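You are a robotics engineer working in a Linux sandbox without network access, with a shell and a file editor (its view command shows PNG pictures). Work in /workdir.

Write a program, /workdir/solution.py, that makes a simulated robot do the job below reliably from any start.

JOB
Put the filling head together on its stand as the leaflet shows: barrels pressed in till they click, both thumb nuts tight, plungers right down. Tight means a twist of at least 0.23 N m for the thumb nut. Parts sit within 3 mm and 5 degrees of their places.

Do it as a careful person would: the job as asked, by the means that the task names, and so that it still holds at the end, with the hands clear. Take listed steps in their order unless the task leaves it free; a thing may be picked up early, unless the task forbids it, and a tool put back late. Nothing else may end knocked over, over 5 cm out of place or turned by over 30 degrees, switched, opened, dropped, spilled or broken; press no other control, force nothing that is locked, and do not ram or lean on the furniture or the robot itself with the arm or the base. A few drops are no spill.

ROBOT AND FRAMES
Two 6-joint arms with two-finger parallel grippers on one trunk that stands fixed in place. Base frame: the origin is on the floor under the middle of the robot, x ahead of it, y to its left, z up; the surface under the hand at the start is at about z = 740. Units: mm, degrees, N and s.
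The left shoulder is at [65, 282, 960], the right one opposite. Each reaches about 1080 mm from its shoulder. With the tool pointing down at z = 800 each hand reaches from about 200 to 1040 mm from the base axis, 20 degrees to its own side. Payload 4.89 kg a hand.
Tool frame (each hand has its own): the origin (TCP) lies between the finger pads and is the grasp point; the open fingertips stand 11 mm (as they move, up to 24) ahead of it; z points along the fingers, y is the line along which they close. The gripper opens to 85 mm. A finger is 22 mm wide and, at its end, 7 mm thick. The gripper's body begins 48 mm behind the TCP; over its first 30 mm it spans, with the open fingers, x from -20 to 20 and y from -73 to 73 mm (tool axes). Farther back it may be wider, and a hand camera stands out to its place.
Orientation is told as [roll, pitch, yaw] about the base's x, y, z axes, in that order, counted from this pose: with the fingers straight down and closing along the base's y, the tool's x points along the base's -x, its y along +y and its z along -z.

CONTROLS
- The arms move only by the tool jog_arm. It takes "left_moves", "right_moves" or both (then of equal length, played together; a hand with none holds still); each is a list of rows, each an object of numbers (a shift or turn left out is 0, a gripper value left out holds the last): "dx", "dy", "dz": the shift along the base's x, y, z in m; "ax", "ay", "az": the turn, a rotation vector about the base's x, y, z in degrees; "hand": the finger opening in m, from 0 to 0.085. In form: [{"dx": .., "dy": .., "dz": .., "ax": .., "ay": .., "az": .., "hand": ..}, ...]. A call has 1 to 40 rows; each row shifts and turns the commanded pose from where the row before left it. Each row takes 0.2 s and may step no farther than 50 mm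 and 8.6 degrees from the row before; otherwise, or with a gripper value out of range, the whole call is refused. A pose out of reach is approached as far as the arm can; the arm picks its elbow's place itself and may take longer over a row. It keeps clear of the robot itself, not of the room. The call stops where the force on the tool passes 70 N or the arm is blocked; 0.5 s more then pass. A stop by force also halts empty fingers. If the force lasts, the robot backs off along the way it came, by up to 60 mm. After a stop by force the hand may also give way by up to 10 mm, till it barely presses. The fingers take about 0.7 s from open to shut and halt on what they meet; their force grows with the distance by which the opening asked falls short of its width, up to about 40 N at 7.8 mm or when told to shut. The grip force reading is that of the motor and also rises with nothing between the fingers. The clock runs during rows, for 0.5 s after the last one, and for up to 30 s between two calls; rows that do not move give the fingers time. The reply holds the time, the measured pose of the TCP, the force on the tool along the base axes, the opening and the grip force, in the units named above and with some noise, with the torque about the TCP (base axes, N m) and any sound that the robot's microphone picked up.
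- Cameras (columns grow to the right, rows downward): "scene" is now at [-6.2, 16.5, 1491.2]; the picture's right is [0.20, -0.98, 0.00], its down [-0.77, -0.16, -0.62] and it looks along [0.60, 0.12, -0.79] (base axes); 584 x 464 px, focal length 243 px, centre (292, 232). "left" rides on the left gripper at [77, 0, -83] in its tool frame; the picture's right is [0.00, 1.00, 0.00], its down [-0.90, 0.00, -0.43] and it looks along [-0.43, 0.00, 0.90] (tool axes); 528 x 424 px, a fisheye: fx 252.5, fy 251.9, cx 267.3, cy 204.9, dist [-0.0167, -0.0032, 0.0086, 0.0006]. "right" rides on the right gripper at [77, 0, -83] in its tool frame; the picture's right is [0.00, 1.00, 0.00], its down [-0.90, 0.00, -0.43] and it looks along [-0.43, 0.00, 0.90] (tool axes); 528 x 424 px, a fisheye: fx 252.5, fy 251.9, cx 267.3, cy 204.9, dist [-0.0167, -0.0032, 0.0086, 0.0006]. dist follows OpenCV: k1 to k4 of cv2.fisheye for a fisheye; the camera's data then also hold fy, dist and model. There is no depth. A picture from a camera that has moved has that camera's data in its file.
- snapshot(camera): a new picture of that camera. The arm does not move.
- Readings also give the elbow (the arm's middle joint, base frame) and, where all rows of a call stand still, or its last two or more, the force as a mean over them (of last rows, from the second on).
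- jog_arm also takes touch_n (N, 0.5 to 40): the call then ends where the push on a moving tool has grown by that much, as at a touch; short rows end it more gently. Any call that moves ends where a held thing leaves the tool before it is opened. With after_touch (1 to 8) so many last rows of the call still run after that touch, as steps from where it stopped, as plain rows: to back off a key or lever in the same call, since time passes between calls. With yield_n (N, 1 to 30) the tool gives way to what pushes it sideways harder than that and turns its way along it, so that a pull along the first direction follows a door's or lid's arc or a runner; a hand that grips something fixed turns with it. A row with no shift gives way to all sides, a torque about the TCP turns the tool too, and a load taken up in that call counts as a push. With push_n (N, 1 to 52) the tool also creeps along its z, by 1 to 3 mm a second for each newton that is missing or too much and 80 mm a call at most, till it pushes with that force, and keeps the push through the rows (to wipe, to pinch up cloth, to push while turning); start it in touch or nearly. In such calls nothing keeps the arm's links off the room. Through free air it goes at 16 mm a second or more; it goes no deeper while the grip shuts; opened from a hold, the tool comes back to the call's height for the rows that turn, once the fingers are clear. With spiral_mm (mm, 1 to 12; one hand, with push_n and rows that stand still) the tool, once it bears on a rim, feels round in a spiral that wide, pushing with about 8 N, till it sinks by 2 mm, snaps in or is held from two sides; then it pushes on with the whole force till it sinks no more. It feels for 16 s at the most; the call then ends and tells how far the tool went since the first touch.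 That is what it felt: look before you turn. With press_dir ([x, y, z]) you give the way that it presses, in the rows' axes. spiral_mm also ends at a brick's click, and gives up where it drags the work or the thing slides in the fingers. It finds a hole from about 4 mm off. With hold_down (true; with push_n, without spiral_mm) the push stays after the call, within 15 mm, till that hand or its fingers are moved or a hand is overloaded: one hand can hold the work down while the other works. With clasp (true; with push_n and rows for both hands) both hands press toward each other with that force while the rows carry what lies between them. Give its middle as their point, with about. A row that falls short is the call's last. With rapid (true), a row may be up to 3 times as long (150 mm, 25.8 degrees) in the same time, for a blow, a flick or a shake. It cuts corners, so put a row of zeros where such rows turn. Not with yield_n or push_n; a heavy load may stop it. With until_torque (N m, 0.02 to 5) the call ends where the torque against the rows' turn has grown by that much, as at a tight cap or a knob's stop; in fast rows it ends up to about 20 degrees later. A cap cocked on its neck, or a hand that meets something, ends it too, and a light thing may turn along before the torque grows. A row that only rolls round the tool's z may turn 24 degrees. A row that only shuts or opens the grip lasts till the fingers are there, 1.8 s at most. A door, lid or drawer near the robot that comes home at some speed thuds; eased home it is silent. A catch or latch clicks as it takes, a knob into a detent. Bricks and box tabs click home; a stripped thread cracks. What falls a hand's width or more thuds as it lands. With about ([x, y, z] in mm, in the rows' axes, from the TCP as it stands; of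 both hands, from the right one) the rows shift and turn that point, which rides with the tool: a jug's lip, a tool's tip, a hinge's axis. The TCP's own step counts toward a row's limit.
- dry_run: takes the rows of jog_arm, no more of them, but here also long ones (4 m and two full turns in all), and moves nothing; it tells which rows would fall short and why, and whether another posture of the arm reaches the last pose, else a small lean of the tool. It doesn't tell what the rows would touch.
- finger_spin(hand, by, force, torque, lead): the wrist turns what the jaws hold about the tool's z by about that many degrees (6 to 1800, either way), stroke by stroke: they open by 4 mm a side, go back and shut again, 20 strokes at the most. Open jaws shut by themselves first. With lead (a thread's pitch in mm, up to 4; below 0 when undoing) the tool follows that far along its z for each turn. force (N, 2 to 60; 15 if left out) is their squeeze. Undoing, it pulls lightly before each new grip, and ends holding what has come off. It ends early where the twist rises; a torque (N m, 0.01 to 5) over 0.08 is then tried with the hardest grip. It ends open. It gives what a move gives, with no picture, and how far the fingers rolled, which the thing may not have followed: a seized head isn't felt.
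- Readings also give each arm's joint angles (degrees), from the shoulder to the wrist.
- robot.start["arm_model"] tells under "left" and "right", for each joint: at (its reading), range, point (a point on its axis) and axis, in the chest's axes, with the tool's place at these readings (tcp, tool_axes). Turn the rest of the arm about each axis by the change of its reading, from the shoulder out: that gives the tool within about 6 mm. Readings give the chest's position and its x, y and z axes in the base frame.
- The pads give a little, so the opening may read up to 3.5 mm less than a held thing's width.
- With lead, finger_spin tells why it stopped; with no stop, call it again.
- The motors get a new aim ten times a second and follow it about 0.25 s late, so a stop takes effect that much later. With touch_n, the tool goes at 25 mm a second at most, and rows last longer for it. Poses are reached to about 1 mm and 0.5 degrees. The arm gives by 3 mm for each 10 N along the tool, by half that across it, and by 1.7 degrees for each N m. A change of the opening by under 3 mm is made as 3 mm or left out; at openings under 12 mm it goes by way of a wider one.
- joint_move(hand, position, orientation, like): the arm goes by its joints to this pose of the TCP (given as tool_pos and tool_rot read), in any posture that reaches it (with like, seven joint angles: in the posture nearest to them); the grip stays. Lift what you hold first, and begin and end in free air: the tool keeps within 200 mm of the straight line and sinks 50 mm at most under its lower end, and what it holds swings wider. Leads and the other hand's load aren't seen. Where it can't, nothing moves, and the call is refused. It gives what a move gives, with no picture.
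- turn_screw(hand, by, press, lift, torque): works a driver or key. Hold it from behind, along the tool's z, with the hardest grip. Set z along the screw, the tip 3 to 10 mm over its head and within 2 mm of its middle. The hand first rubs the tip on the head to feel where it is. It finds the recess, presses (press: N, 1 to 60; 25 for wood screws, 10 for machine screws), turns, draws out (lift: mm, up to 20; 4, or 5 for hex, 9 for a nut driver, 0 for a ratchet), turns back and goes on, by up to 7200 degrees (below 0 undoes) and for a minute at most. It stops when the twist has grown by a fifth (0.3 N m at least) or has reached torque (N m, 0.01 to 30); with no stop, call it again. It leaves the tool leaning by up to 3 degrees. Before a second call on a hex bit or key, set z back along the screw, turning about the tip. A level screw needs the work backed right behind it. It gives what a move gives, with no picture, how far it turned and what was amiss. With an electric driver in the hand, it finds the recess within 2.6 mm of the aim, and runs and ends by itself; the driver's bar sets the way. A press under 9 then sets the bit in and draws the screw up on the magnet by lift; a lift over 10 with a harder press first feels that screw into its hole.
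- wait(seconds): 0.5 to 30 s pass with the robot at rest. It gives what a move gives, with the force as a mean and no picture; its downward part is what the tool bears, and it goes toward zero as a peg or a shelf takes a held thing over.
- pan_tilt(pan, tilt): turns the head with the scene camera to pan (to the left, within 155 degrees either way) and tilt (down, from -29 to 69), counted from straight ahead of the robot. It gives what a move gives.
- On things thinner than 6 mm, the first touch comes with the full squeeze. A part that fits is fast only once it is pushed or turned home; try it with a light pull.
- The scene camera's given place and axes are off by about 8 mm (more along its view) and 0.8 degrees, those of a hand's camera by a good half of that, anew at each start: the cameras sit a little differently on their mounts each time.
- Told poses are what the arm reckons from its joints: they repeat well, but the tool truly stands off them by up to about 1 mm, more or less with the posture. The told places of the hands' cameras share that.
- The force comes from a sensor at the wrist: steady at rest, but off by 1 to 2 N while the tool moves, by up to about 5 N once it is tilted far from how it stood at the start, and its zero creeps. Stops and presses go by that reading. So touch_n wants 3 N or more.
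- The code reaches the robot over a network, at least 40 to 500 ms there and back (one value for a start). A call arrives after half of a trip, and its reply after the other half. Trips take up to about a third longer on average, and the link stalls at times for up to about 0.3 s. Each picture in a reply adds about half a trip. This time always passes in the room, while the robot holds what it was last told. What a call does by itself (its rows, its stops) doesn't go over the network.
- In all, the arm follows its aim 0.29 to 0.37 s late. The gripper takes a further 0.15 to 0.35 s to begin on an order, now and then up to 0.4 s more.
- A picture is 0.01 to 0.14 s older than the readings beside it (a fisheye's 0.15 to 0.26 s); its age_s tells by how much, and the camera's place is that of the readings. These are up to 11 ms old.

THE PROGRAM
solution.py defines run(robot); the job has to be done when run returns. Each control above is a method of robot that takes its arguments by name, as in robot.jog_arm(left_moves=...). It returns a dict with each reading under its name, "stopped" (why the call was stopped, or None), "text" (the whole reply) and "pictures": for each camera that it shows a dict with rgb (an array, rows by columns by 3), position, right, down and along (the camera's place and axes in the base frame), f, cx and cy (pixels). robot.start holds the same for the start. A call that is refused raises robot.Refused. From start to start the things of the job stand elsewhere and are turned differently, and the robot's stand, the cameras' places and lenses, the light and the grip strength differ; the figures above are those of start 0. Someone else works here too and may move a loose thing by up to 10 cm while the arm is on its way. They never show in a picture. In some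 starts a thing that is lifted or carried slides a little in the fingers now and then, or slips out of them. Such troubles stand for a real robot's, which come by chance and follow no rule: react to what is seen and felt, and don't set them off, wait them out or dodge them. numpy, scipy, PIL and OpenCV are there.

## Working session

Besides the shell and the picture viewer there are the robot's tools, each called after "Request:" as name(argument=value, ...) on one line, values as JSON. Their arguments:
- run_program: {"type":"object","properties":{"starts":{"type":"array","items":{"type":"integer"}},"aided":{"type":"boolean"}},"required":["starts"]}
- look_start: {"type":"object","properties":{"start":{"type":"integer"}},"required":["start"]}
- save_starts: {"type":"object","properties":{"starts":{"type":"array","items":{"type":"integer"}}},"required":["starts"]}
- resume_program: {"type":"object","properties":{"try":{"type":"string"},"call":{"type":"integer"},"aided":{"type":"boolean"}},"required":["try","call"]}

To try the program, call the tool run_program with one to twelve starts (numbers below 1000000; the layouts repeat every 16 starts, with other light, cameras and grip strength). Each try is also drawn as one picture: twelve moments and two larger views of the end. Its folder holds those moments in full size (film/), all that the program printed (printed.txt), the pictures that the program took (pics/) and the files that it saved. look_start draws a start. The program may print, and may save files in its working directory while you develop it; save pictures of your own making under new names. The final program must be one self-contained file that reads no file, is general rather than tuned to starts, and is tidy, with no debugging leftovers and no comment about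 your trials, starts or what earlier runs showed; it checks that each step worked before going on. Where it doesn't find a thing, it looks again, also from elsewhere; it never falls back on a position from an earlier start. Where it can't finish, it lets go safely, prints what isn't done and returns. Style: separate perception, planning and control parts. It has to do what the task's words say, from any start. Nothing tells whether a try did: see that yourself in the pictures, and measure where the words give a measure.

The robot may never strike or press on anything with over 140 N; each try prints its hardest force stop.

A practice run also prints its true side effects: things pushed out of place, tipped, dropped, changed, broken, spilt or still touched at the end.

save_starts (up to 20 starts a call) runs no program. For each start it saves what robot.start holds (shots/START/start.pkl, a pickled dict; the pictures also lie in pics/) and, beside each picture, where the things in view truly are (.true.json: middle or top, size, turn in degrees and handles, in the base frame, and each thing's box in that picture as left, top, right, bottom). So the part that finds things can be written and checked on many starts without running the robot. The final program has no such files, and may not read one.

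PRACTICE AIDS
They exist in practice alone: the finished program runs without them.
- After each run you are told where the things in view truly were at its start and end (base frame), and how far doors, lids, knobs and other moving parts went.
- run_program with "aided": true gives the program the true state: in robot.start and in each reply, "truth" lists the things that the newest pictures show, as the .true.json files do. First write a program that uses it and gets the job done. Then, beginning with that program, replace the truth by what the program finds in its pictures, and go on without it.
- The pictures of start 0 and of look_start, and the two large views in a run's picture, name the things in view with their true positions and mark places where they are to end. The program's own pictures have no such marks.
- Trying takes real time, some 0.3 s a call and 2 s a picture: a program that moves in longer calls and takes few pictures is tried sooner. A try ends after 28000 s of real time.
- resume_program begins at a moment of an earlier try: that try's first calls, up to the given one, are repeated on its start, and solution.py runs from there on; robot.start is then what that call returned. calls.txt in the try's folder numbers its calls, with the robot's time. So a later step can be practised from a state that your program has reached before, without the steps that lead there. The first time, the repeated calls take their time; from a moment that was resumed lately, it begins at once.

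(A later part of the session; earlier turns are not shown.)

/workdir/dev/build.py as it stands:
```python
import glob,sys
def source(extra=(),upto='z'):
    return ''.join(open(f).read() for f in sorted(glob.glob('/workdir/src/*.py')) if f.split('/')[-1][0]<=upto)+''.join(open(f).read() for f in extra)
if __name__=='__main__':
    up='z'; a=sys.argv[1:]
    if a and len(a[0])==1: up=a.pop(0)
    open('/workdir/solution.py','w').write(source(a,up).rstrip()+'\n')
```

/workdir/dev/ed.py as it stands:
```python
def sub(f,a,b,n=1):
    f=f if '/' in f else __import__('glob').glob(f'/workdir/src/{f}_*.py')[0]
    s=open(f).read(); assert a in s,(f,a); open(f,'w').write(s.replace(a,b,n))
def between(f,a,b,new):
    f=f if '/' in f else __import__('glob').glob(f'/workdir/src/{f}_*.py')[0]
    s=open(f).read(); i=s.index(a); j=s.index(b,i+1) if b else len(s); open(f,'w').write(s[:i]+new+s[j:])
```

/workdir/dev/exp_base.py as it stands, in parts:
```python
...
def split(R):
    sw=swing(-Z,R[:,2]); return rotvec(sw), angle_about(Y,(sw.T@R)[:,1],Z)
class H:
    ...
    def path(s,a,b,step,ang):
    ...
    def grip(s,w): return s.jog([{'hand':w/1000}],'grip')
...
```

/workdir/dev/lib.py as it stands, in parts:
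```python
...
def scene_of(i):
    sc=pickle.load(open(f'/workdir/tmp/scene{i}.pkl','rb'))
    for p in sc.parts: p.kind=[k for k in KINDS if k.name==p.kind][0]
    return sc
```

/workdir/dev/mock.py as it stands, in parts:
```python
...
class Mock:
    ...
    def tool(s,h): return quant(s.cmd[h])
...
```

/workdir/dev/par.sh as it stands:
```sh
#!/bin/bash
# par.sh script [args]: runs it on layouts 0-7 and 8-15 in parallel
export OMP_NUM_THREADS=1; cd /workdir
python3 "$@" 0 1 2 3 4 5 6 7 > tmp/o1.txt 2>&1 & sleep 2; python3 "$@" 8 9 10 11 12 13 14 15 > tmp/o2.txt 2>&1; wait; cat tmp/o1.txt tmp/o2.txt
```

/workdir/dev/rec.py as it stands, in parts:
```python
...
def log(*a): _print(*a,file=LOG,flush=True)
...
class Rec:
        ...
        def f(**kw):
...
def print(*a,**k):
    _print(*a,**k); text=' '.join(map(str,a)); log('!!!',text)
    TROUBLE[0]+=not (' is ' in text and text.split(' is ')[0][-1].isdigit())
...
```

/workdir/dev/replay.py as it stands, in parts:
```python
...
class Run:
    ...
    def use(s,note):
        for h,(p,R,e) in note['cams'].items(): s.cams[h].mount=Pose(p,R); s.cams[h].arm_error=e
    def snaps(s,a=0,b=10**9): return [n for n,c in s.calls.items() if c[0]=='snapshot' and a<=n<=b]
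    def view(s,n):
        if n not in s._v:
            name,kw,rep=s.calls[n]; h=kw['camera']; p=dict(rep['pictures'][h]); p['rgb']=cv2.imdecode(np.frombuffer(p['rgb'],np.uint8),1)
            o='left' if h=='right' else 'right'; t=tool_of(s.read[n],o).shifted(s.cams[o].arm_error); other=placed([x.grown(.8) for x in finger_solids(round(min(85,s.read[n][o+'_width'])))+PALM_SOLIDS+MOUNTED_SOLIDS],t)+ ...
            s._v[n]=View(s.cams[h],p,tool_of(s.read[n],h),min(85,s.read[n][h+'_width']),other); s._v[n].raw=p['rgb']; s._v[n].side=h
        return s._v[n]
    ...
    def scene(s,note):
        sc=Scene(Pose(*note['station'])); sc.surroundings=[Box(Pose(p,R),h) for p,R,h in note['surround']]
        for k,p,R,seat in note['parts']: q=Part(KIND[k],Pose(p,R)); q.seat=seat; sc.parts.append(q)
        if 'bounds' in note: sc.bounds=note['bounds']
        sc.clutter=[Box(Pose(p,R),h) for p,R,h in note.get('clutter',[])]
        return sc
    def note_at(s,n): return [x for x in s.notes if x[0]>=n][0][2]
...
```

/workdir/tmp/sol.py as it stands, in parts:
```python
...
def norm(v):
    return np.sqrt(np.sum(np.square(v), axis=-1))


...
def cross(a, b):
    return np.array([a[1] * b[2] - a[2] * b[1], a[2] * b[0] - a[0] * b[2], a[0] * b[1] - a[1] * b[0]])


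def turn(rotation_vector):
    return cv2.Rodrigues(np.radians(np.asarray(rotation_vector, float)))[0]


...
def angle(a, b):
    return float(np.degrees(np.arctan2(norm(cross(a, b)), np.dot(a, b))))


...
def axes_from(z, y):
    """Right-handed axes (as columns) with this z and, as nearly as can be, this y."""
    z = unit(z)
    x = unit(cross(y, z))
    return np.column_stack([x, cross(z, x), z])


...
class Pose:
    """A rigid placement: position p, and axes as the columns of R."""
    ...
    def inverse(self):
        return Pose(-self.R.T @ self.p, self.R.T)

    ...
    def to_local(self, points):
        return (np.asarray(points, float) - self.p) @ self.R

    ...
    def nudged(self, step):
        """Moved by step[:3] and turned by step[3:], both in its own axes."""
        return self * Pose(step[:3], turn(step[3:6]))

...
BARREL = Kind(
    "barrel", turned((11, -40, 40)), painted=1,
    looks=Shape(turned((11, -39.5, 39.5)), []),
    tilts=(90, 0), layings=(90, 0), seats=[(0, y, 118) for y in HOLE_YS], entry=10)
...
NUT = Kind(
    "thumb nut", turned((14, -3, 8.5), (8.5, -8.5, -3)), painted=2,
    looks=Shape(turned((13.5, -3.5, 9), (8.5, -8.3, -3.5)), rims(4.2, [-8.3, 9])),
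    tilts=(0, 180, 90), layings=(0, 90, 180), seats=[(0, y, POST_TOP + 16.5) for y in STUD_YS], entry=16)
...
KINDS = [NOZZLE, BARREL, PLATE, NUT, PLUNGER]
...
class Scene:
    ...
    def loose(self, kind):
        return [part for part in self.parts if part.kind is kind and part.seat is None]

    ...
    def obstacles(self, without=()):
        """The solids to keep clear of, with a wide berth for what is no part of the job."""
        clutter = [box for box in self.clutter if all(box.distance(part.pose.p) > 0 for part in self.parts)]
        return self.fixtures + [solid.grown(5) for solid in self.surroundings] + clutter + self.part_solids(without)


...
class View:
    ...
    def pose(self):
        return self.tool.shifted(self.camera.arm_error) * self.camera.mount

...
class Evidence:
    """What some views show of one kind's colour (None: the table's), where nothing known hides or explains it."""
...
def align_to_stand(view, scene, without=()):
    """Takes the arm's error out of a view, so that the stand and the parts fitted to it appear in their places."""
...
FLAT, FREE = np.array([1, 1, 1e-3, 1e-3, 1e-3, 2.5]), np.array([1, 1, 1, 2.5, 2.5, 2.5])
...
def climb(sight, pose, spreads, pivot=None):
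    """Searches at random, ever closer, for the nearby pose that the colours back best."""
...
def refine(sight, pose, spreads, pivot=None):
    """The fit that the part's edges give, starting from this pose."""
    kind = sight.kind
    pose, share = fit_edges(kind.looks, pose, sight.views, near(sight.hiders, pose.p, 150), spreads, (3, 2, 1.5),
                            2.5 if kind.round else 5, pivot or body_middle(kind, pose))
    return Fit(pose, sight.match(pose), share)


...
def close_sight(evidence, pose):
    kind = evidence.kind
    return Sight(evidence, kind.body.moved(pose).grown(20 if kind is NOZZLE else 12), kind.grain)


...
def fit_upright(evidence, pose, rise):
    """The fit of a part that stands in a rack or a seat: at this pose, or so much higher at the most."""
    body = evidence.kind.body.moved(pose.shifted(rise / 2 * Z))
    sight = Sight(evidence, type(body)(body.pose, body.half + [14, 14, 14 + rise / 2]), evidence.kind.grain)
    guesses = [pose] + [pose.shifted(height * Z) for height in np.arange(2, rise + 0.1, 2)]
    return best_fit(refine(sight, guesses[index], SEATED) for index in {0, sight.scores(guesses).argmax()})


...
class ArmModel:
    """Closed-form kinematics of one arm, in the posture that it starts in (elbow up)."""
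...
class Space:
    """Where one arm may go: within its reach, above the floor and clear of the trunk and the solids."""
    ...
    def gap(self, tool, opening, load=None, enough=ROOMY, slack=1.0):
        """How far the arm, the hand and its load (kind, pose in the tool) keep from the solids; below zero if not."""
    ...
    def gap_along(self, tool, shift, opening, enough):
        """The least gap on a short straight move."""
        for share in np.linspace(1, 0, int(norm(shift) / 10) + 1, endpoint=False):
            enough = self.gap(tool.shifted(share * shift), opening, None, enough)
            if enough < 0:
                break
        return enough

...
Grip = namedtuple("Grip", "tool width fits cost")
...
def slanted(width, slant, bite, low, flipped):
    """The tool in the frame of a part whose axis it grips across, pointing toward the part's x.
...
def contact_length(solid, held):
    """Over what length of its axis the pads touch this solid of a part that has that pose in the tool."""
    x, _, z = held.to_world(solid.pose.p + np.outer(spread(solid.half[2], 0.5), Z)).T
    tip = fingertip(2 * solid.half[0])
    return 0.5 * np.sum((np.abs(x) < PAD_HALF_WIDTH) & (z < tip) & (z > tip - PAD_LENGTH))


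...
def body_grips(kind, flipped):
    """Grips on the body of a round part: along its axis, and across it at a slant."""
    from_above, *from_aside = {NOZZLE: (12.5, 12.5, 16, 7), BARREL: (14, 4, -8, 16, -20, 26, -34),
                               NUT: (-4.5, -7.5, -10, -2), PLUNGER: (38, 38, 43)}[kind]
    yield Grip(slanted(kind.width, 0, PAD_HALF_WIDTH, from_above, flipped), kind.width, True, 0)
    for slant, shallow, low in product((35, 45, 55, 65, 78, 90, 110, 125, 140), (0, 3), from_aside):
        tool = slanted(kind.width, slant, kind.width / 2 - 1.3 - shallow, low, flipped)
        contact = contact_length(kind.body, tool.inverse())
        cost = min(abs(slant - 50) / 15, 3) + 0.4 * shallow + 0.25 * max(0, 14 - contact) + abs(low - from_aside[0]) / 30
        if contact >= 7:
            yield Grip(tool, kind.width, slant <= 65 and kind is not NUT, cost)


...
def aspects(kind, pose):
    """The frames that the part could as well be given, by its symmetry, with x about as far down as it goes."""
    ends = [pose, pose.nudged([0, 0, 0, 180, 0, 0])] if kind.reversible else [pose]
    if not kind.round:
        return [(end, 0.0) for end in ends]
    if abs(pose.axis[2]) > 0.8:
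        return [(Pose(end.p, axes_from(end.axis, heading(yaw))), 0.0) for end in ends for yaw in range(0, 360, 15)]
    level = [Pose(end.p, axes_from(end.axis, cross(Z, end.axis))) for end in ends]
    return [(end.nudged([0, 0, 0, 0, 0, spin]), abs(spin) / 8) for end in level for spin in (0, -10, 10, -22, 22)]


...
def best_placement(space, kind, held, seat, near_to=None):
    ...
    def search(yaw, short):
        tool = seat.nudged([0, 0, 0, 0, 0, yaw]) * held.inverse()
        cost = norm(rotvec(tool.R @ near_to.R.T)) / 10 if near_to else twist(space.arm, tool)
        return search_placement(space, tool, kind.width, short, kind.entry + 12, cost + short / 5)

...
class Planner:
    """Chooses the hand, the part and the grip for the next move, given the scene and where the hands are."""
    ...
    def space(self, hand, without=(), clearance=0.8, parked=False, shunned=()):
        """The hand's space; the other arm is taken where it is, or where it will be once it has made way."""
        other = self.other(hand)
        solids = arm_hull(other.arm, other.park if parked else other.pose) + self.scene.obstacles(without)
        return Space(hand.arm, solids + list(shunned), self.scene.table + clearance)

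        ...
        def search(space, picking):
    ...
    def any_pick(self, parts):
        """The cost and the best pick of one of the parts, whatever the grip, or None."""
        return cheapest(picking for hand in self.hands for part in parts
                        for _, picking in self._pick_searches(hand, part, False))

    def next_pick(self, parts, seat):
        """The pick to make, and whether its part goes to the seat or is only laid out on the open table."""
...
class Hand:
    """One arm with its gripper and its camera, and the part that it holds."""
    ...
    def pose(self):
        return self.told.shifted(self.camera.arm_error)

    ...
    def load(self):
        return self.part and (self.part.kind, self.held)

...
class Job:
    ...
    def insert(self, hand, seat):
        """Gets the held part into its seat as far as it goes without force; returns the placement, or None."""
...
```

```bash
cd /workdir && cat dev/replay.py && ls runs/015_start44/pics | sed -n 1,5p && ls runs/015_start44/pics | grep -E "^(136|138|140|219)"
```

```text
from lib import *
KIND={k.name:k for k in KINDS}
class Run:
    def __init__(s,name):
        d=pickle.load(open(f'/workdir/runs/{name}/calls.pkl','rb')); s.start=d['start']; st=s.start
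        s.cams={h:Camera(st['pictures'][h],tool_of(st,h)) for h in('left','right')}
        s.first=[View(s.cams[h],st['pictures'][h],tool_of(st,h),85) for h in s.cams]
        s.calls={}; s.notes=[]; s.read={0:dict(st)}; n=0; cur=dict(st)
        for name,kw,rep in d['calls']:
            if name=='note': s.notes.append((n,kw,rep)); continue
            n+=1; s.calls[n]=(name,kw,rep); cur={**cur,**{k:v for k,v in rep.items() if k!='pictures'}}; s.read[n]=cur
        s._v={}; s.use(s.notes[min(2,len(s.notes)-1)][2])
    def use(s,note):
        for h,(p,R,e) in note['cams'].items(): s.cams[h].mount=Pose(p,R); s.cams[h].arm_error=e
    def snaps(s,a=0,b=10**9): return [n for n,c in s.calls.items() if c[0]=='snapshot' and a<=n<=b]
    def view(s,n):
        if n not in s._v:
            name,kw,rep=s.calls[n]; h=kw['camera']; p=dict(rep['pictures'][h]); p['rgb']=cv2.imdecode(np.frombuffer(p['rgb'],np.uint8),1)
            o='left' if h=='right' else 'right'; t=tool_of(s.read[n],o).shifted(s.cams[o].arm_error); other=placed([x.grown(.8) for x in finger_solids(round(min(85,s.read[n][o+'_width'])))+PALM_SOLIDS+MOUNTED_SOLIDS],t)+limb_solids(ArmModel(s.start['arm_model'][o],s.start['chest position']),t)
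            s._v[n]=View(s.cams[h],p,tool_of(s.read[n],h),min(85,s.read[n][h+'_width']),other); s._v[n].raw=p['rgb']; s._v[n].side=h
        return s._v[n]
    def truth(s,n,kind=None): return [t for t in s.calls[n][2].get('truth',[]) if kind is None or t['name']==NAME[kind.name]]
    def scene(s,note):
        sc=Scene(Pose(*note['station'])); sc.surroundings=[Box(Pose(p,R),h) for p,R,h in note['surround']]
        for k,p,R,seat in note['parts']: q=Part(KIND[k],Pose(p,R)); q.seat=seat; sc.parts.append(q)
        if 'bounds' in note: sc.bounds=note['bounds']
        sc.clutter=[Box(Pose(p,R),h) for p,R,h in note.get('clutter',[])]
        return sc
    def note_at(s,n): return [x for x in s.notes if x[0]>=n][0][2]
def zoom(v,centre,half,k):
    px=v.project(np.asarray(centre,float)); M=np.float32([[k,0,half*k-px[0]*k],[0,k,half*k-px[1]*k]])
    return cv2.warpAffine(np.ascontiguousarray(v.raw[:,:,::-1]),M,(int(2*half*k),)*2,flags=cv2.INTER_CUBIC),M
def overlay(im,M,v,solids,col=(0,0,255),hiders=()):
    P=v.project(visible_edges(Shape(solids,[]),v.pose.p,solids+list(hiders),2.5)[0]); dots(im,P@M[:,:2].T+M[:,2]-.5,1,col,0)
000_left.json
000_left.png
000_right.json
000_right.png
000_scene.json
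140_right.json
140_right.png
219_left.json
219_left.png
```

```bash
cd /workdir && cat dev/lib.py && cat > tmp/t44.py <<'E'
import sys; sys.path.insert(0,'/workdir/dev')
from replay import *
r=Run('015_start44')
ims=[np.ascontiguousarray(r.view(n).raw[:,:,::-1]) for n in (136,138,140,219)]
cv2.imwrite('/workdir/tmp/v44.png',np.vstack([np.hstack(ims[:2]),np.hstack(ims[2:])]))
nt=r.note_at(141); sc=r.scene(nt)
for p in sc.parts: print(p.kind.name,p.seat,np.round(sc.station.to_local(p.pose.p),1),np.round(p.pose.axis,2))
for c in sc.clutter: print(np.round(sc.station.to_local(c.pose.p)),c.half)
E
OMP_NUM_THREADS=1 python3 tmp/t44.py
```

```text
import sys,pickle,glob,json,time,os
sys.path.insert(0,'/workdir/dev')
import build
open(f'/workdir/tmp/sol{os.getpid()}.tmp','w').write(build.source()); os.replace(f'/workdir/tmp/sol{os.getpid()}.tmp','/workdir/tmp/sol.py')
sys.path.insert(0,'/workdir/tmp')
from sol import *
import sol
np.set_printoptions(precision=2,suppress=True,linewidth=170)
def tool_of(rep,h): return Pose(rep[h+'_tool_pos'],Rotation.from_euler('xyz',rep[h+'_tool_rot'],degrees=True).as_matrix()@TOOL_DOWN)
def truths(i):
    T=[]
    for f in glob.glob(f'/workdir/shots/{i%16}/pics/*.true.json'):
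        for t in json.load(open(f))['things']:
            if not any(t['name']==u['name'] and t['centre']==u['centre'] for u in T): T.append(t)
    return T
def true_station(i):
    t=[t for t in truths(i) if t['name']=='guide plate'][0]
    return Pose([t['centre'][0]+120,t['centre'][1],740])
def survey(i,ks=range(7),with_start=True):
    d=pickle.load(open(glob.glob(f'/workdir/runs/0[01][09]_start{i}/survey.pkl')[0],'rb')); s=d['start']
    cams={h:Camera(s['pictures'][h],tool_of(s,h)) for h in('left','right')}
    V0=[View(cams[h],s['pictures'][h],tool_of(s,h),85) for h in cams]
    V=[View(cams[x['h']],x['pic'],tool_of(x['rep'],x['h']),85) for x in d['shots'] if x['k'] in ks]
    T=truths(i)
    for x in d['shots']:
        for t in x['truth']:
            if not any(t['name']==u['name'] and norm(np.subtract(t['centre'],u['centre']))<3 for u in T): T.append(t)
    return s,cams,V0,V,T
def calibrated(i,ks=range(7)):
    s,cams,V0,V,T=survey(i,ks); st,m=pickle.load(open(f'/workdir/tmp/cal{i}_7.pkl','rb'))
    for h,c in cams.items(): c.mount,c.arm_error=m[h]
    return s,cams,V0,V,T,st
def canvas(v,k=2): return cv2.resize(np.clip(v.rgb[:,:,::-1],0,255).astype(np.uint8),None,fx=k,fy=k,interpolation=cv2.INTER_CUBIC)
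def dots(im,px,k,col=(0,0,255),r=1):
    for p in px:
        if np.all(np.abs(p)<2000): cv2.circle(im,(int((p[0]+.5)*k),int((p[1]+.5)*k)),r,col,-1)
def sheet(ims,cols,out='/workdir/tmp/a.png'):
    h=max(i.shape[0] for i in ims); w=max(i.shape[1] for i in ims)
    ims=[cv2.copyMakeBorder(i,0,h-i.shape[0],0,w-i.shape[1],0) for i in ims]
    while len(ims)%cols: ims.append(np.zeros_like(ims[0]))
    cv2.imwrite(out,np.vstack([np.hstack(ims[i:i+cols]) for i in range(0,len(ims),cols)]))
NAME={'nozzle':'filling nozzle','barrel':'dosing barrel','guide plate':'guide plate','thumb nut':'thumb nut','plunger':'dosing plunger'}
def crop(v,k,poses,size=130,mask=True,extra=12):
    c=poses[0].p; px=v.project(c); r=252*(k.skin[:,2].max()+extra if k is not PLATE else 125)/norm(c-v.pose.p); h=size/2
    M=np.float32([[h/r,0,h-px[0]*h/r],[0,h/r,h-px[1]*h/r]])
    out=[cv2.warpAffine(np.clip(v.rgb[:,:,::-1],0,255).astype(np.uint8),M,(size,size),flags=cv2.INTER_CUBIC)]
    if mask: out.append(cv2.warpAffine(np.dstack([v.colour(k)*200]*3).astype(np.uint8),M,(size,size)))
    for im in out:
        for q,col in zip(poses,((0,0,255),(0,255,255),(255,0,255))):
            S=placed(k.solids,q); P=v.project(visible_edges(S,v.pose.p,S,2)[0]); dots(im,P@M[:,:2].T+M[:,2]-.5,1,col,0)
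    return out
def scene_of(i):
    sc=pickle.load(open(f'/workdir/tmp/scene{i}.pkl','rb'))
    for p in sc.parts: p.kind=[k for k in KINDS if k.name==p.kind][0]
    return sc
guide plate None [-119.8    0.    20. ] [ 0. -0.  1.]
plunger None [   9.8 -171.1   62.8] [-0.  0.  1.]
plunger None [   9.9 -215.2   62.8] [-0.  0.  1.]
plunger None [   9.7 -259.2   62.9] [0.   0.01 1.  ]
nozzle 0 [ 0.  0. 61.] [0. 0. 1.]
barrel 1 [  0. -42. 118.] [0. 0. 1.]
barrel 0 [  0.   0. 118.] [0. 0. 1.]
thumb nut None [ -91.9 -286.1    8.5] [-0. -0.  1.]
thumb nut None [-223.6  -71.4    8.5] [ 0. -0.  1.]
nozzle 1 [  0. -42.  61.] [0. 0. 1.]
nozzle 2 [-0. 42. 61.] [0. 0. 1.]
[ -99. -855.   42.] [13.  25.  42.5]
[ -79. -447.   42.] [13.  17.  42.5]
[ -51. -613.   42.] [21.  59.  42.5]
[ -33. -775.   42.] [23.  61.  42.5]
[  13. -439.   42.] [17.  53.  42.5]
[  39. -793.   42.] [23.  87.  42.5]
```

View /workdir/tmp/v44.png

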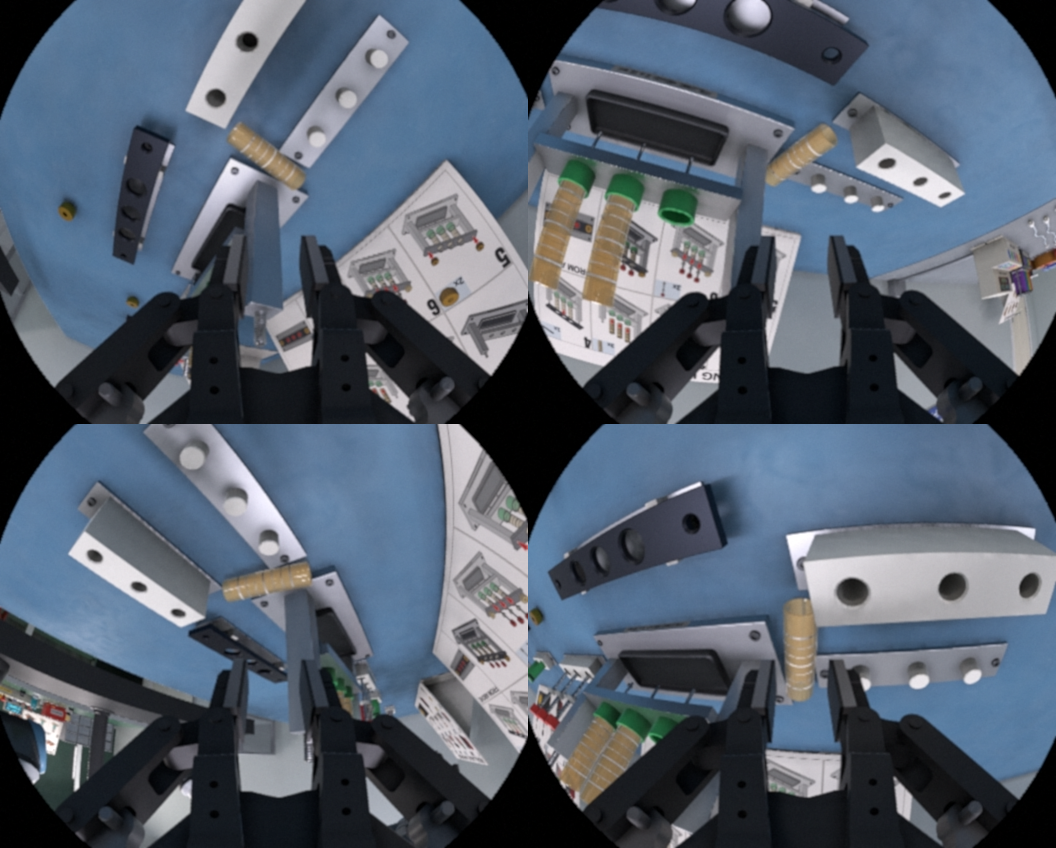

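```bash
cd /workdir && sed -n 1,60p dev/t_grip.py; cat > tmp/t44.py <<'E'
import sys; sys.path.insert(0,'/workdir/dev')
from replay import *
r=Run('015_start44')
nt=r.note_at(143); 
nts=[x for x in r.notes if x[1]=='fit_again' and x[0]==219][0][2]; sc=r.scene(nts)
part=[p for p in sc.parts if p.kind is BARREL and p.seat is None][0]
print(sc.station.to_local(part.pose.p),part.pose.axis)
arm=ArmModel(r.start['arm_model']['left'],r.start['chest position'])
sp=Space(arm,sc.obstacles([part]),sc.table+.8)
res=[]
ends=[part.pose,part.pose.nudged([0,0,0,180,0,0])]
for e,end in enumerate(ends):
  level=Pose(end.p,axes_from(end.axis,cross(Z,end.axis)))
  for spin in range(-36,37,4):
    fr=level.nudged([0,0,0,0,0,spin])
    for slant in (35,45,55,65,78,90):
      for low in range(-44,40,6):
        for sh in (0,3,6):
          for fl in (0,1):
            t=slanted(22,slant,11-1.3-sh,low,fl); tool=fr*t
            if contact_length(BARREL.body,t.inverse())<7: continue
            g=sp.gap(tool,28,None,3)
            if g>0.2: res.append((round(g,2),e,spin,slant,low,sh,fl))
res.sort(reverse=True); print(len(res)); 
for x in res[:25]: print(x)
E
time OMP_NUM_THREADS=1 python3 tmp/t44.py
```

```text
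"""which random resting poses have no pick: python3 dev/t_grip.py kindindex n"""
from lib import *
k=KINDS[int(sys.argv[1])]; N=int(sys.argv[2]); rng=np.random.default_rng(int(sys.argv[3]) if len(sys.argv)>3 else 0)
class R:
    def __init__(s,i): s.start=pickle.load(open(f'/workdir/shots/{i}/start.pkl','rb'))
def staged(i,k):
    sc=scene_of(i)
    for kk in KINDS[:KINDS.index(k)]:
        for n,p in enumerate(sc.loose(kk)): p.pose=sc.seat(kk,n); p.seat=n
    return sc
bad=0
for n in range(N):
    i=n%16; sc=staged(i,k); r=R(i); rd=dict(r.start); hands=[Hand(r,h,rd) for h in('left','right')]; P=Planner(sc,hands); part=sc.loose(k)[0]
    while True:
        tilt=rng.choice(k.tilts if k.round else [0,0,0,90]); Rm=turn(rng.uniform(0,360)*Z)@turn(tilt*Y)
        l=np.array([rng.uniform(-170,130),rng.uniform(-300,300),k.height(Rm)]); pose=sc.station*Pose(l,Rm)
        if -12<intrusion(k,pose,sc.obstacles([part]),0)<-.3: break
    part.pose=pose; t=time.process_time(); r=P.next_pick([part],sc.seat(k,0)); t=time.process_time()-t
    if not r or r[0].part is not part:
        if not r:
            t=time.process_time(); d=P.drag([part]); t=time.process_time()-t; r=d and f'drag {d[1].shift.round()} lean{angle(d[1].tool.axis,-Z):.0f} c{d[0]:.0f}'
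        else: r='neighbour'
        bad+=not r; print(k.name,'lay',i,l.round(),'tilt',tilt,'yaw',round(bearing(Rm[:,1] if k is PLATE else Rm[:,2])),'gap %.1f'%-intrusion(k,pose,sc.obstacles([part]),0),r,f'{t:.0f}s',flush=True)
print(k.name,'none',bad,'of',N)
[-15.81 130.39  11.05] [-0.98  0.2   0.01]
67
(np.float64(3.0), 1, -16, 90, -26, 6, 1)
(np.float64(3.0), 1, -16, 90, -26, 6, 0)
(np.float64(3.0), 1, -16, 90, -32, 6, 1)
(np.float64(3.0), 1, -16, 90, -32, 6, 0)
(np.float64(3.0), 1, -16, 90, -38, 6, 1)
(np.float64(3.0), 1, -16, 90, -38, 6, 0)
(np.float64(3.0), 1, -16, 78, -44, 6, 1)
(np.float64(3.0), 1, -16, 78, -44, 6, 0)
(np.float64(3.0), 0, 16, 90, 16, 6, 1)
(np.float64(3.0), 0, 16, 90, 16, 6, 0)
(np.float64(3.0), 0, 16, 90, 10, 6, 1)
(np.float64(3.0), 0, 16, 90, 10, 6, 0)
(np.float64(3.0), 0, 16, 90, 4, 6, 1)
(np.float64(3.0), 0, 16, 90, 4, 6, 0)
(np.float64(3.0), 0, 16, 78, 10, 6, 1)
(np.float64(3.0), 0, 16, 78, 4, 6, 1)
(np.float64(3.0), 0, 16, 65, -2, 6, 1)
(np.float64(3.0), 0, 16, 65, -8, 6, 1)
(np.float64(3.0), 0, 12, 78, 4, 6, 1)
(np.float64(3.0), 0, 8, 78, 10, 6, 1)
(np.float64(2.97), 0, 12, 78, 10, 6, 1)
(np.float64(2.84), 0, 16, 78, -2, 6, 1)
(np.float64(2.63), 0, 12, 78, -2, 6, 1)
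(np.float64(2.48), 0, 12, 65, -2, 6, 1)
(np.float64(2.4), 1, -12, 90, -38, 6, 0)
real	0m5.771s
user	0m5.619s
sys	0m0.140s
```

```bash
cd /workdir && cp -r src tmp/src_015 && PYTHONPATH=dev python3 - <<'E'
from ed import *
sub('m','''    for slant, shallow, low in product((35, 45, 55, 65, 78, 90, 110, 125, 140), (0, 3), from_aside):
''','''    for slant, shallow, low in product((35, 45, 55, 65, 78, 90, 110, 125, 140), (0, 3, kind.width / 2 - 5), from_aside):
''')
sub('m','yield Grip(tool, kind.width, slant <= 65 and kind is not NUT, cost)','yield Grip(tool, kind.width, slant <= 65 and shallow <= 3 and kind is not NUT, cost)')
sub('m','for spin in (0, -10, 10, -22, 22)]','for spin in (0, -8, 8, -16, 16, -25, 25)]')
sub('m','kind.entry + 12, cost + short / 5)','kind.entry + 12, cost + short / 5 + 4 * (short > 8))')
E
cat > tmp/t44.py <<'E'
import sys; sys.path.insert(0,'/workdir/dev')
from replay import *
r=Run('015_start44')
nts=[x for x in r.notes if x[1]=='fit_again' and x[0]==219][0][2]; sc=r.scene(nts)
part=[p for p in sc.parts if p.kind is BARREL and p.seat is None][0]
class R:
    start=r.start
rd=dict(r.start); hands=[Hand(R,h,rd) for h in('left','right')]; P=Planner(sc,hands); base=part.pose; rng=np.random.default_rng(0)
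for i in range(10):
    part.pose=Pose(base.p+rng.normal(0,[1,1,.3]),turn(rng.normal(0,1.5)*Z)@base.R); t=time.process_time()
    q=P.any_pick([part]); print(q and (round(q[0],1),q[1].opening,round(q[1].grip.cost,1),round(angle(q[1].tool.axis,-Z)),round(P.space(q[1].hand,[part]).gap(q[1].tool,q[1].opening),1)),round(time.process_time()-t,1))
E
time OMP_NUM_THREADS=1 python3 tmp/t44.py
```

```text
(np.float64(8.1), np.float64(38.0), np.float64(4.3), 20, np.float64(5.6)) 1.9
(np.float64(8.0), np.float64(38.0), np.float64(4.3), 20, np.float64(5.8)) 1.7
(np.float64(8.3), np.float64(38.0), np.float64(4.3), 20, np.float64(5.2)) 1.5
(np.float64(8.0), np.float64(38.0), np.float64(4.3), 20, np.float64(5.7)) 1.5
(np.float64(8.2), np.float64(38.0), np.float64(4.3), 20, np.float64(5.4)) 1.6
(np.float64(8.0), np.float64(38.0), np.float64(4.3), 20, np.float64(5.7)) 1.4
(np.float64(8.1), np.float64(38.0), np.float64(4.3), 20, np.float64(5.4)) 1.8
(np.float64(8.1), np.float64(38.0), np.float64(4.3), 20, np.float64(5.4)) 1.8
(np.float64(8.1), np.float64(38.0), np.float64(4.3), 20, np.float64(5.6)) 1.5
(np.float64(8.2), np.float64(38.0), np.float64(4.3), 20, np.float64(5.5)) 1.3
real	0m16.745s
user	0m16.604s
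sys	0m0.136s
```

```bash
cd /workdir && cat > dev/t_margin.py <<'E'
"""how much room the best pick of each part has in the start layouts"""
from lib import *
class R:
    def __init__(s,i): s.start=pickle.load(open(f'/workdir/shots/{i}/start.pkl','rb'))
for i in map(int,sys.argv[1:]):
    sc=scene_of(i); r=R(i); rd=dict(r.start); hands=[Hand(r,h,rd) for h in('left','right')]; P=Planner(sc,hands); out=[]
    for k in KINDS:
        n=0
        while sc.loose(k):
            seat=sc.seat(k,n); q=P.next_pick(sc.loose(k),seat)
            if not q: out.append(f'{k.name[:3]} NONE'); part=sc.loose(k)[0]
            else:
                pk=q[0]; part=pk.part; sp=P.space(pk.hand,[part],parked=True); g=min(sp.gap(pk.tool,pk.opening),sp.gap(pk.tool,pk.grip.width),sp.gap_along(pk.tool,pk.approach,pk.opening,9))
                if g<3 or pk.opening<pk.grip.width+9 or part.kind is not k: out.append(f'{part.kind.name[:3]}{sc.station.to_local(part.pose.p).round().astype(int)} g{g:.1f} o{pk.opening-pk.grip.width:.0f} c{pk.grip.cost:.1f} d{int(q[1])}')
                if part.kind is not k: sc.parts.remove(part); continue
            part.pose=seat; part.seat=n; n+=1
    print(i,'; '.join(out),flush=True)
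E
time dev/par.sh dev/t_margin.py
```

```text
0 bar[-10 233  15] g2.4 o16 c3.0 d1
1 
2 bar[-33 180  11] g1.5 o6 c2.6 d1
3 noz[-46 265  10] g1.3 o6 c1.2 d1; bar[ 51 150  12] g2.7 o16 c3.0 d1
4 
5 bar[-24 192  11] g2.9 o5 c4.3 d0
6 
7 
8 bar[-53 203  11] g5.5 o5 c5.4 d0
9 bar[-13 149  14] g1.9 o6 c2.1 d1
10 noz[-49  -6  14] g1.7 o6 c2.2 d1
11 
12 
13 
14 bar[-33 169  11] g2.0 o6 c2.3 d1
15 
real	1m13.265s
user	2m18.912s
sys	0m0.347s
```

```bash
cd /workdir && cat dev/t_held.py; cat > dev/t_seat.py <<'E'
"""replays the checks of fitted parts, with a leaning fit beside the upright one"""
from replay import *
import re
for name in sys.argv[1:]:
    r=Run(name); log=[l for l in open(f'/workdir/runs/{name}/log.txt') if l.startswith('fit_upright')]
    for (n,what,note),line in zip([x for x in r.notes if x[1]=='fit_upright'],log):
        nv=int(line.split()[1][0]); kind=[k for k in KINDS if line.split('v ',1)[1].startswith(k.name)][0]
        r.use(note); sc=r.scene(note); res=Pose(*note['result'])
        part=min([p for p in sc.parts if p.kind is kind],key=lambda p:norm(p.pose.p-res.p))
        seat=min([sc.seat(kind,i) for i in range(len(kind.seats))],key=lambda s:norm(s.p-res.p))
        r._v={}; views=[align_to_stand(r.view(k),sc,[part]) for k in r.snaps(0,n)[-nv:]]
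        ev=Evidence(kind,views,sc,[part]); t=time.process_time(); f=fit_upright(ev,seat,kind.entry)
        sight=close_sight(ev,f.pose); g=refine(sight,climb(sight,f.pose,np.array([1.5,1.5,1.5,6,6,0])),2*FREE)
        print(name[-7:],kind.name[-6:],nv,f'up m{f.match:.2f} s{f.share:.2f} d{norm(f.pose.p-seat.p):.1f} a{angle(f.pose.axis,Z):.1f} | lean m{g.match:.2f} s{g.share:.2f} d{norm(g.pose.p-seat.p):.1f} a{angle(g.pose.axis,Z):.1f} gain {g.merit-f.merit:.2f}',line.split('tilt')[1].split()[0])
E
export OMP_NUM_THREADS=1; (python3 dev/t_seat.py 015_start4{1,2,3,4,5} 014_start3{2,3,4} > tmp/o1.txt 2>&1 & sleep 2; python3 dev/t_seat.py 015_start{46,47,48,51,56} 014_start3{7,8,9} > tmp/o2.txt 2>&1; wait); cat tmp/o1.txt tmp/o2.txt > tmp/seat.txt; wc -l tmp/seat.txt; sort -k15,15gr tmp/seat.txt | head -12; echo; sort -t d -k2,2gr tmp/seat.txt | grep -v plate | head -8
```

```text
"""python3 dev/t_held.py kindprefix runs...: replays fit_held; errors in the station frame, at the tip"""
from replay import *
rows=[]
for name in sys.argv[2:]:
    r=Run(name); st=true_station(int(name.split('start')[1]))
    for n,what,note in r.notes:
        if what!='fit_held': continue
        sc=r.scene(note); part=sc.parts[note['which'][0]]; k=part.kind
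        if not k.name.startswith(sys.argv[1]): continue
        r.use(note); sn=r.snaps(0,n)[-2:]; V=[r.view(x) for x in sn]
        if V[0].side==V[1].side: continue
        tool=tool_of(r.read[n],V[0].side).shifted(r.cams[V[0].side].arm_error)
        V=[align_to_stand(v,sc,[part]) for v in V]; f=fit_held(part,tool,V,sc)
        T=r.truth(sn[0],k)+r.truth(sn[1],k)
        if not T: continue
        t=min(T,key=lambda t:norm(f.pose.p-t['centre'])); c=np.array(t['centre'])-st.p+sc.station.p
        if norm(c-f.pose.p)>8: continue
        e0,e=(part.pose.p-c)@tool.R,(f.pose.p-c)@tool.R; a=angle(f.pose.axis,Z); a0=angle(part.pose.axis,Z); b=t['tilt']
        if k.reversible: a,a0,b=(min(x,180-x) for x in(a,a0,b))
        pitch=angle_about(part.pose.axis,f.pose.axis,tool.R[:,1])
        rows.append(np.r_[e0,e,a0,a,b,pitch]); 
        if os.environ.get('V'): print(name,n,V[0].side[0],f'lean{angle(tool.axis,-Z):.0f}',e0.round(1),e.round(1),f'tilt {a0:.1f} {a:.1f} {b} pitch{pitch:.1f} m{f.match:.2f} s{f.share:.2f}')
R=np.array(rows); print(len(R),'mean',R.mean(0)); print('   rms ',np.sqrt((R**2).mean(0)))
194 tmp/seat.txt
start32  plate 2 up m0.83 s0.73 d0.2 a0.4 | lean m0.83 s0.72 d0.2 a0.5 gain -0.00 0.1/0
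start32 barrel 2 up m0.77 s0.62 d1.0 a0.9 | lean m0.81 s0.63 d1.3 a1.3 gain 0.05 0.8/0
start32 barrel 2 up m0.80 s0.73 d1.2 a0.2 | lean m0.81 s0.73 d1.3 a0.2 gain 0.01 0.2/180
start32 barrel 2 up m0.81 s0.68 d1.0 a0.1 | lean m0.82 s0.68 d1.1 a0.3 gain 0.02 0.3/0
start32 lunger 2 up m0.85 s0.54 d1.1 a0.4 | lean m0.86 s0.53 d3.5 a4.0 gain 0.01 0.8/0
start32 lunger 2 up m0.86 s0.57 d0.7 a0.6 | lean m0.89 s0.52 d4.8 a5.9 gain -0.01 0.5/0
start32 lunger 2 up m0.86 s0.57 d0.8 a0.4 | lean m0.89 s0.54 d3.1 a2.7 gain -0.01 0.5/0
start32 mb nut 2 up m0.79 s0.72 d1.1 a0.8 | lean m0.80 s0.71 d1.1 a1.6 gain -0.00 0.5/0
start32 mb nut 2 up m0.81 s0.68 d0.9 a0.4 | lean m0.81 s0.70 d1.0 a1.1 gain 0.01 1.2/0
start32 nozzle 2 up m0.85 s0.56 d0.5 a0.5 | lean m0.89 s0.63 d1.0 a2.1 gain 0.11 0.7/0
start32 nozzle 2 up m0.88 s0.61 d0.4 a0.7 | lean m0.89 s0.63 d0.5 a0.6 gain 0.03 1.0/0
start32 nozzle 2 up m0.88 s0.66 d0.1 a0.6 | lean m0.86 s0.66 d0.5 a0.7 gain -0.02 0.6/0

start42 nozzle 2 up m0.77 s0.29 d5.1 a0.7 | lean m0.87 s0.52 d6.0 a16.6 gain 0.33 0.7/14
start42 nozzle 4 up m0.79 s0.36 d2.4 a2.3 | lean m0.90 s0.56 d5.2 a15.6 gain 0.30 2.3/14
start44 lunger 2 up m0.85 s0.54 d1.7 a0.5 | lean m0.86 s0.50 d3.7 a5.1 gain -0.02 0.5/0
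start38 lunger 2 up m0.84 s0.56 d1.6 a0.7 | lean m0.86 s0.50 d3.6 a4.3 gain -0.05 0.9/0
start41 lunger 2 up m0.86 s0.49 d1.6 a1.0 | lean m0.89 s0.52 d3.5 a4.7 gain 0.06 1.0/0
start42 lunger 2 up m0.85 s0.48 d1.6 a0.9 | lean m0.87 s0.43 d4.9 a5.9 gain -0.03 0.9/0
start33 lunger 2 up m0.84 s0.49 d1.5 a0.2 | lean m0.86 s0.46 d7.3 a7.6 gain -0.02 0.6/0
start34 lunger 2 up m0.83 s0.55 d1.5 a0.4 | lean m0.85 s0.46 d5.5 a5.6 gain -0.07 0.6/0
```

```bash
cd /workdir && python3 - <<'E'
import re,numpy as np
rows=[l for l in open('tmp/seat.txt')]
g=lambda l:float(re.search(r'gain (\S+)',l)[1])
for l in sorted(rows,key=g)[-10:]: print(l.strip())
for k in ('nozzle','barrel','plate','nut','lunger'):
    R=np.array([[float(x) for x in re.search(r'up m(\S+) s(\S+) d(\S+) a(\S+)',l).groups()] for l in rows if k in l and '/14' not in l]); print(k,len(R),'min m,s',R[:,:2].min(0),'max d,a',R[:,2:].max(0),'d mean',R[:,2].mean().round(2))
E
```

```text
start37 lunger 2 up m0.85 s0.48 d1.5 a0.1 | lean m0.86 s0.53 d2.6 a3.5 gain 0.06 0.5/0
start42 nozzle 2 up m0.84 s0.43 d1.2 a0.9 | lean m0.83 s0.51 d3.0 a4.3 gain 0.07 0.9/0
start56 nozzle 2 up m0.85 s0.58 d0.4 a1.1 | lean m0.88 s0.61 d0.4 a1.9 gain 0.07 1.1/0
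start39 nozzle 2 up m0.84 s0.46 d0.1 a1.6 | lean m0.87 s0.51 d1.5 a4.2 gain 0.07 1.5/0
start41 nozzle 2 up m0.85 s0.57 d0.5 a0.7 | lean m0.87 s0.62 d0.4 a0.5 gain 0.08 0.7/0
start45 lunger 2 up m0.85 s0.50 d0.9 a0.4 | lean m0.88 s0.54 d2.9 a3.8 gain 0.08 0.4/0
start41 lunger 2 up m0.85 s0.55 d0.9 a0.4 | lean m0.89 s0.60 d1.8 a3.1 gain 0.09 0.4/0
start32 nozzle 2 up m0.85 s0.56 d0.5 a0.5 | lean m0.89 s0.63 d1.0 a2.1 gain 0.11 0.7/0
start42 nozzle 4 up m0.79 s0.36 d2.4 a2.3 | lean m0.90 s0.56 d5.2 a15.6 gain 0.30 2.3/14
start42 nozzle 2 up m0.77 s0.29 d5.1 a0.7 | lean m0.87 s0.52 d6.0 a16.6 gain 0.33 0.7/14
nozzle 48 min m,s [0.53 0.43] max d,a [1.2 1.9] d mean 0.47
barrel 48 min m,s [0.65 0.45] max d,a [1.2 1.6] d mean 0.78
plate 16 min m,s [0.75 0.69] max d,a [0.8 0.4] d mean 0.37
nut 32 min m,s [0.74 0.55] max d,a [1.1 0.8] d mean 0.56
lunger 48 min m,s [0.74 0.47] max d,a [1.7 1.3] d mean 0.99
```

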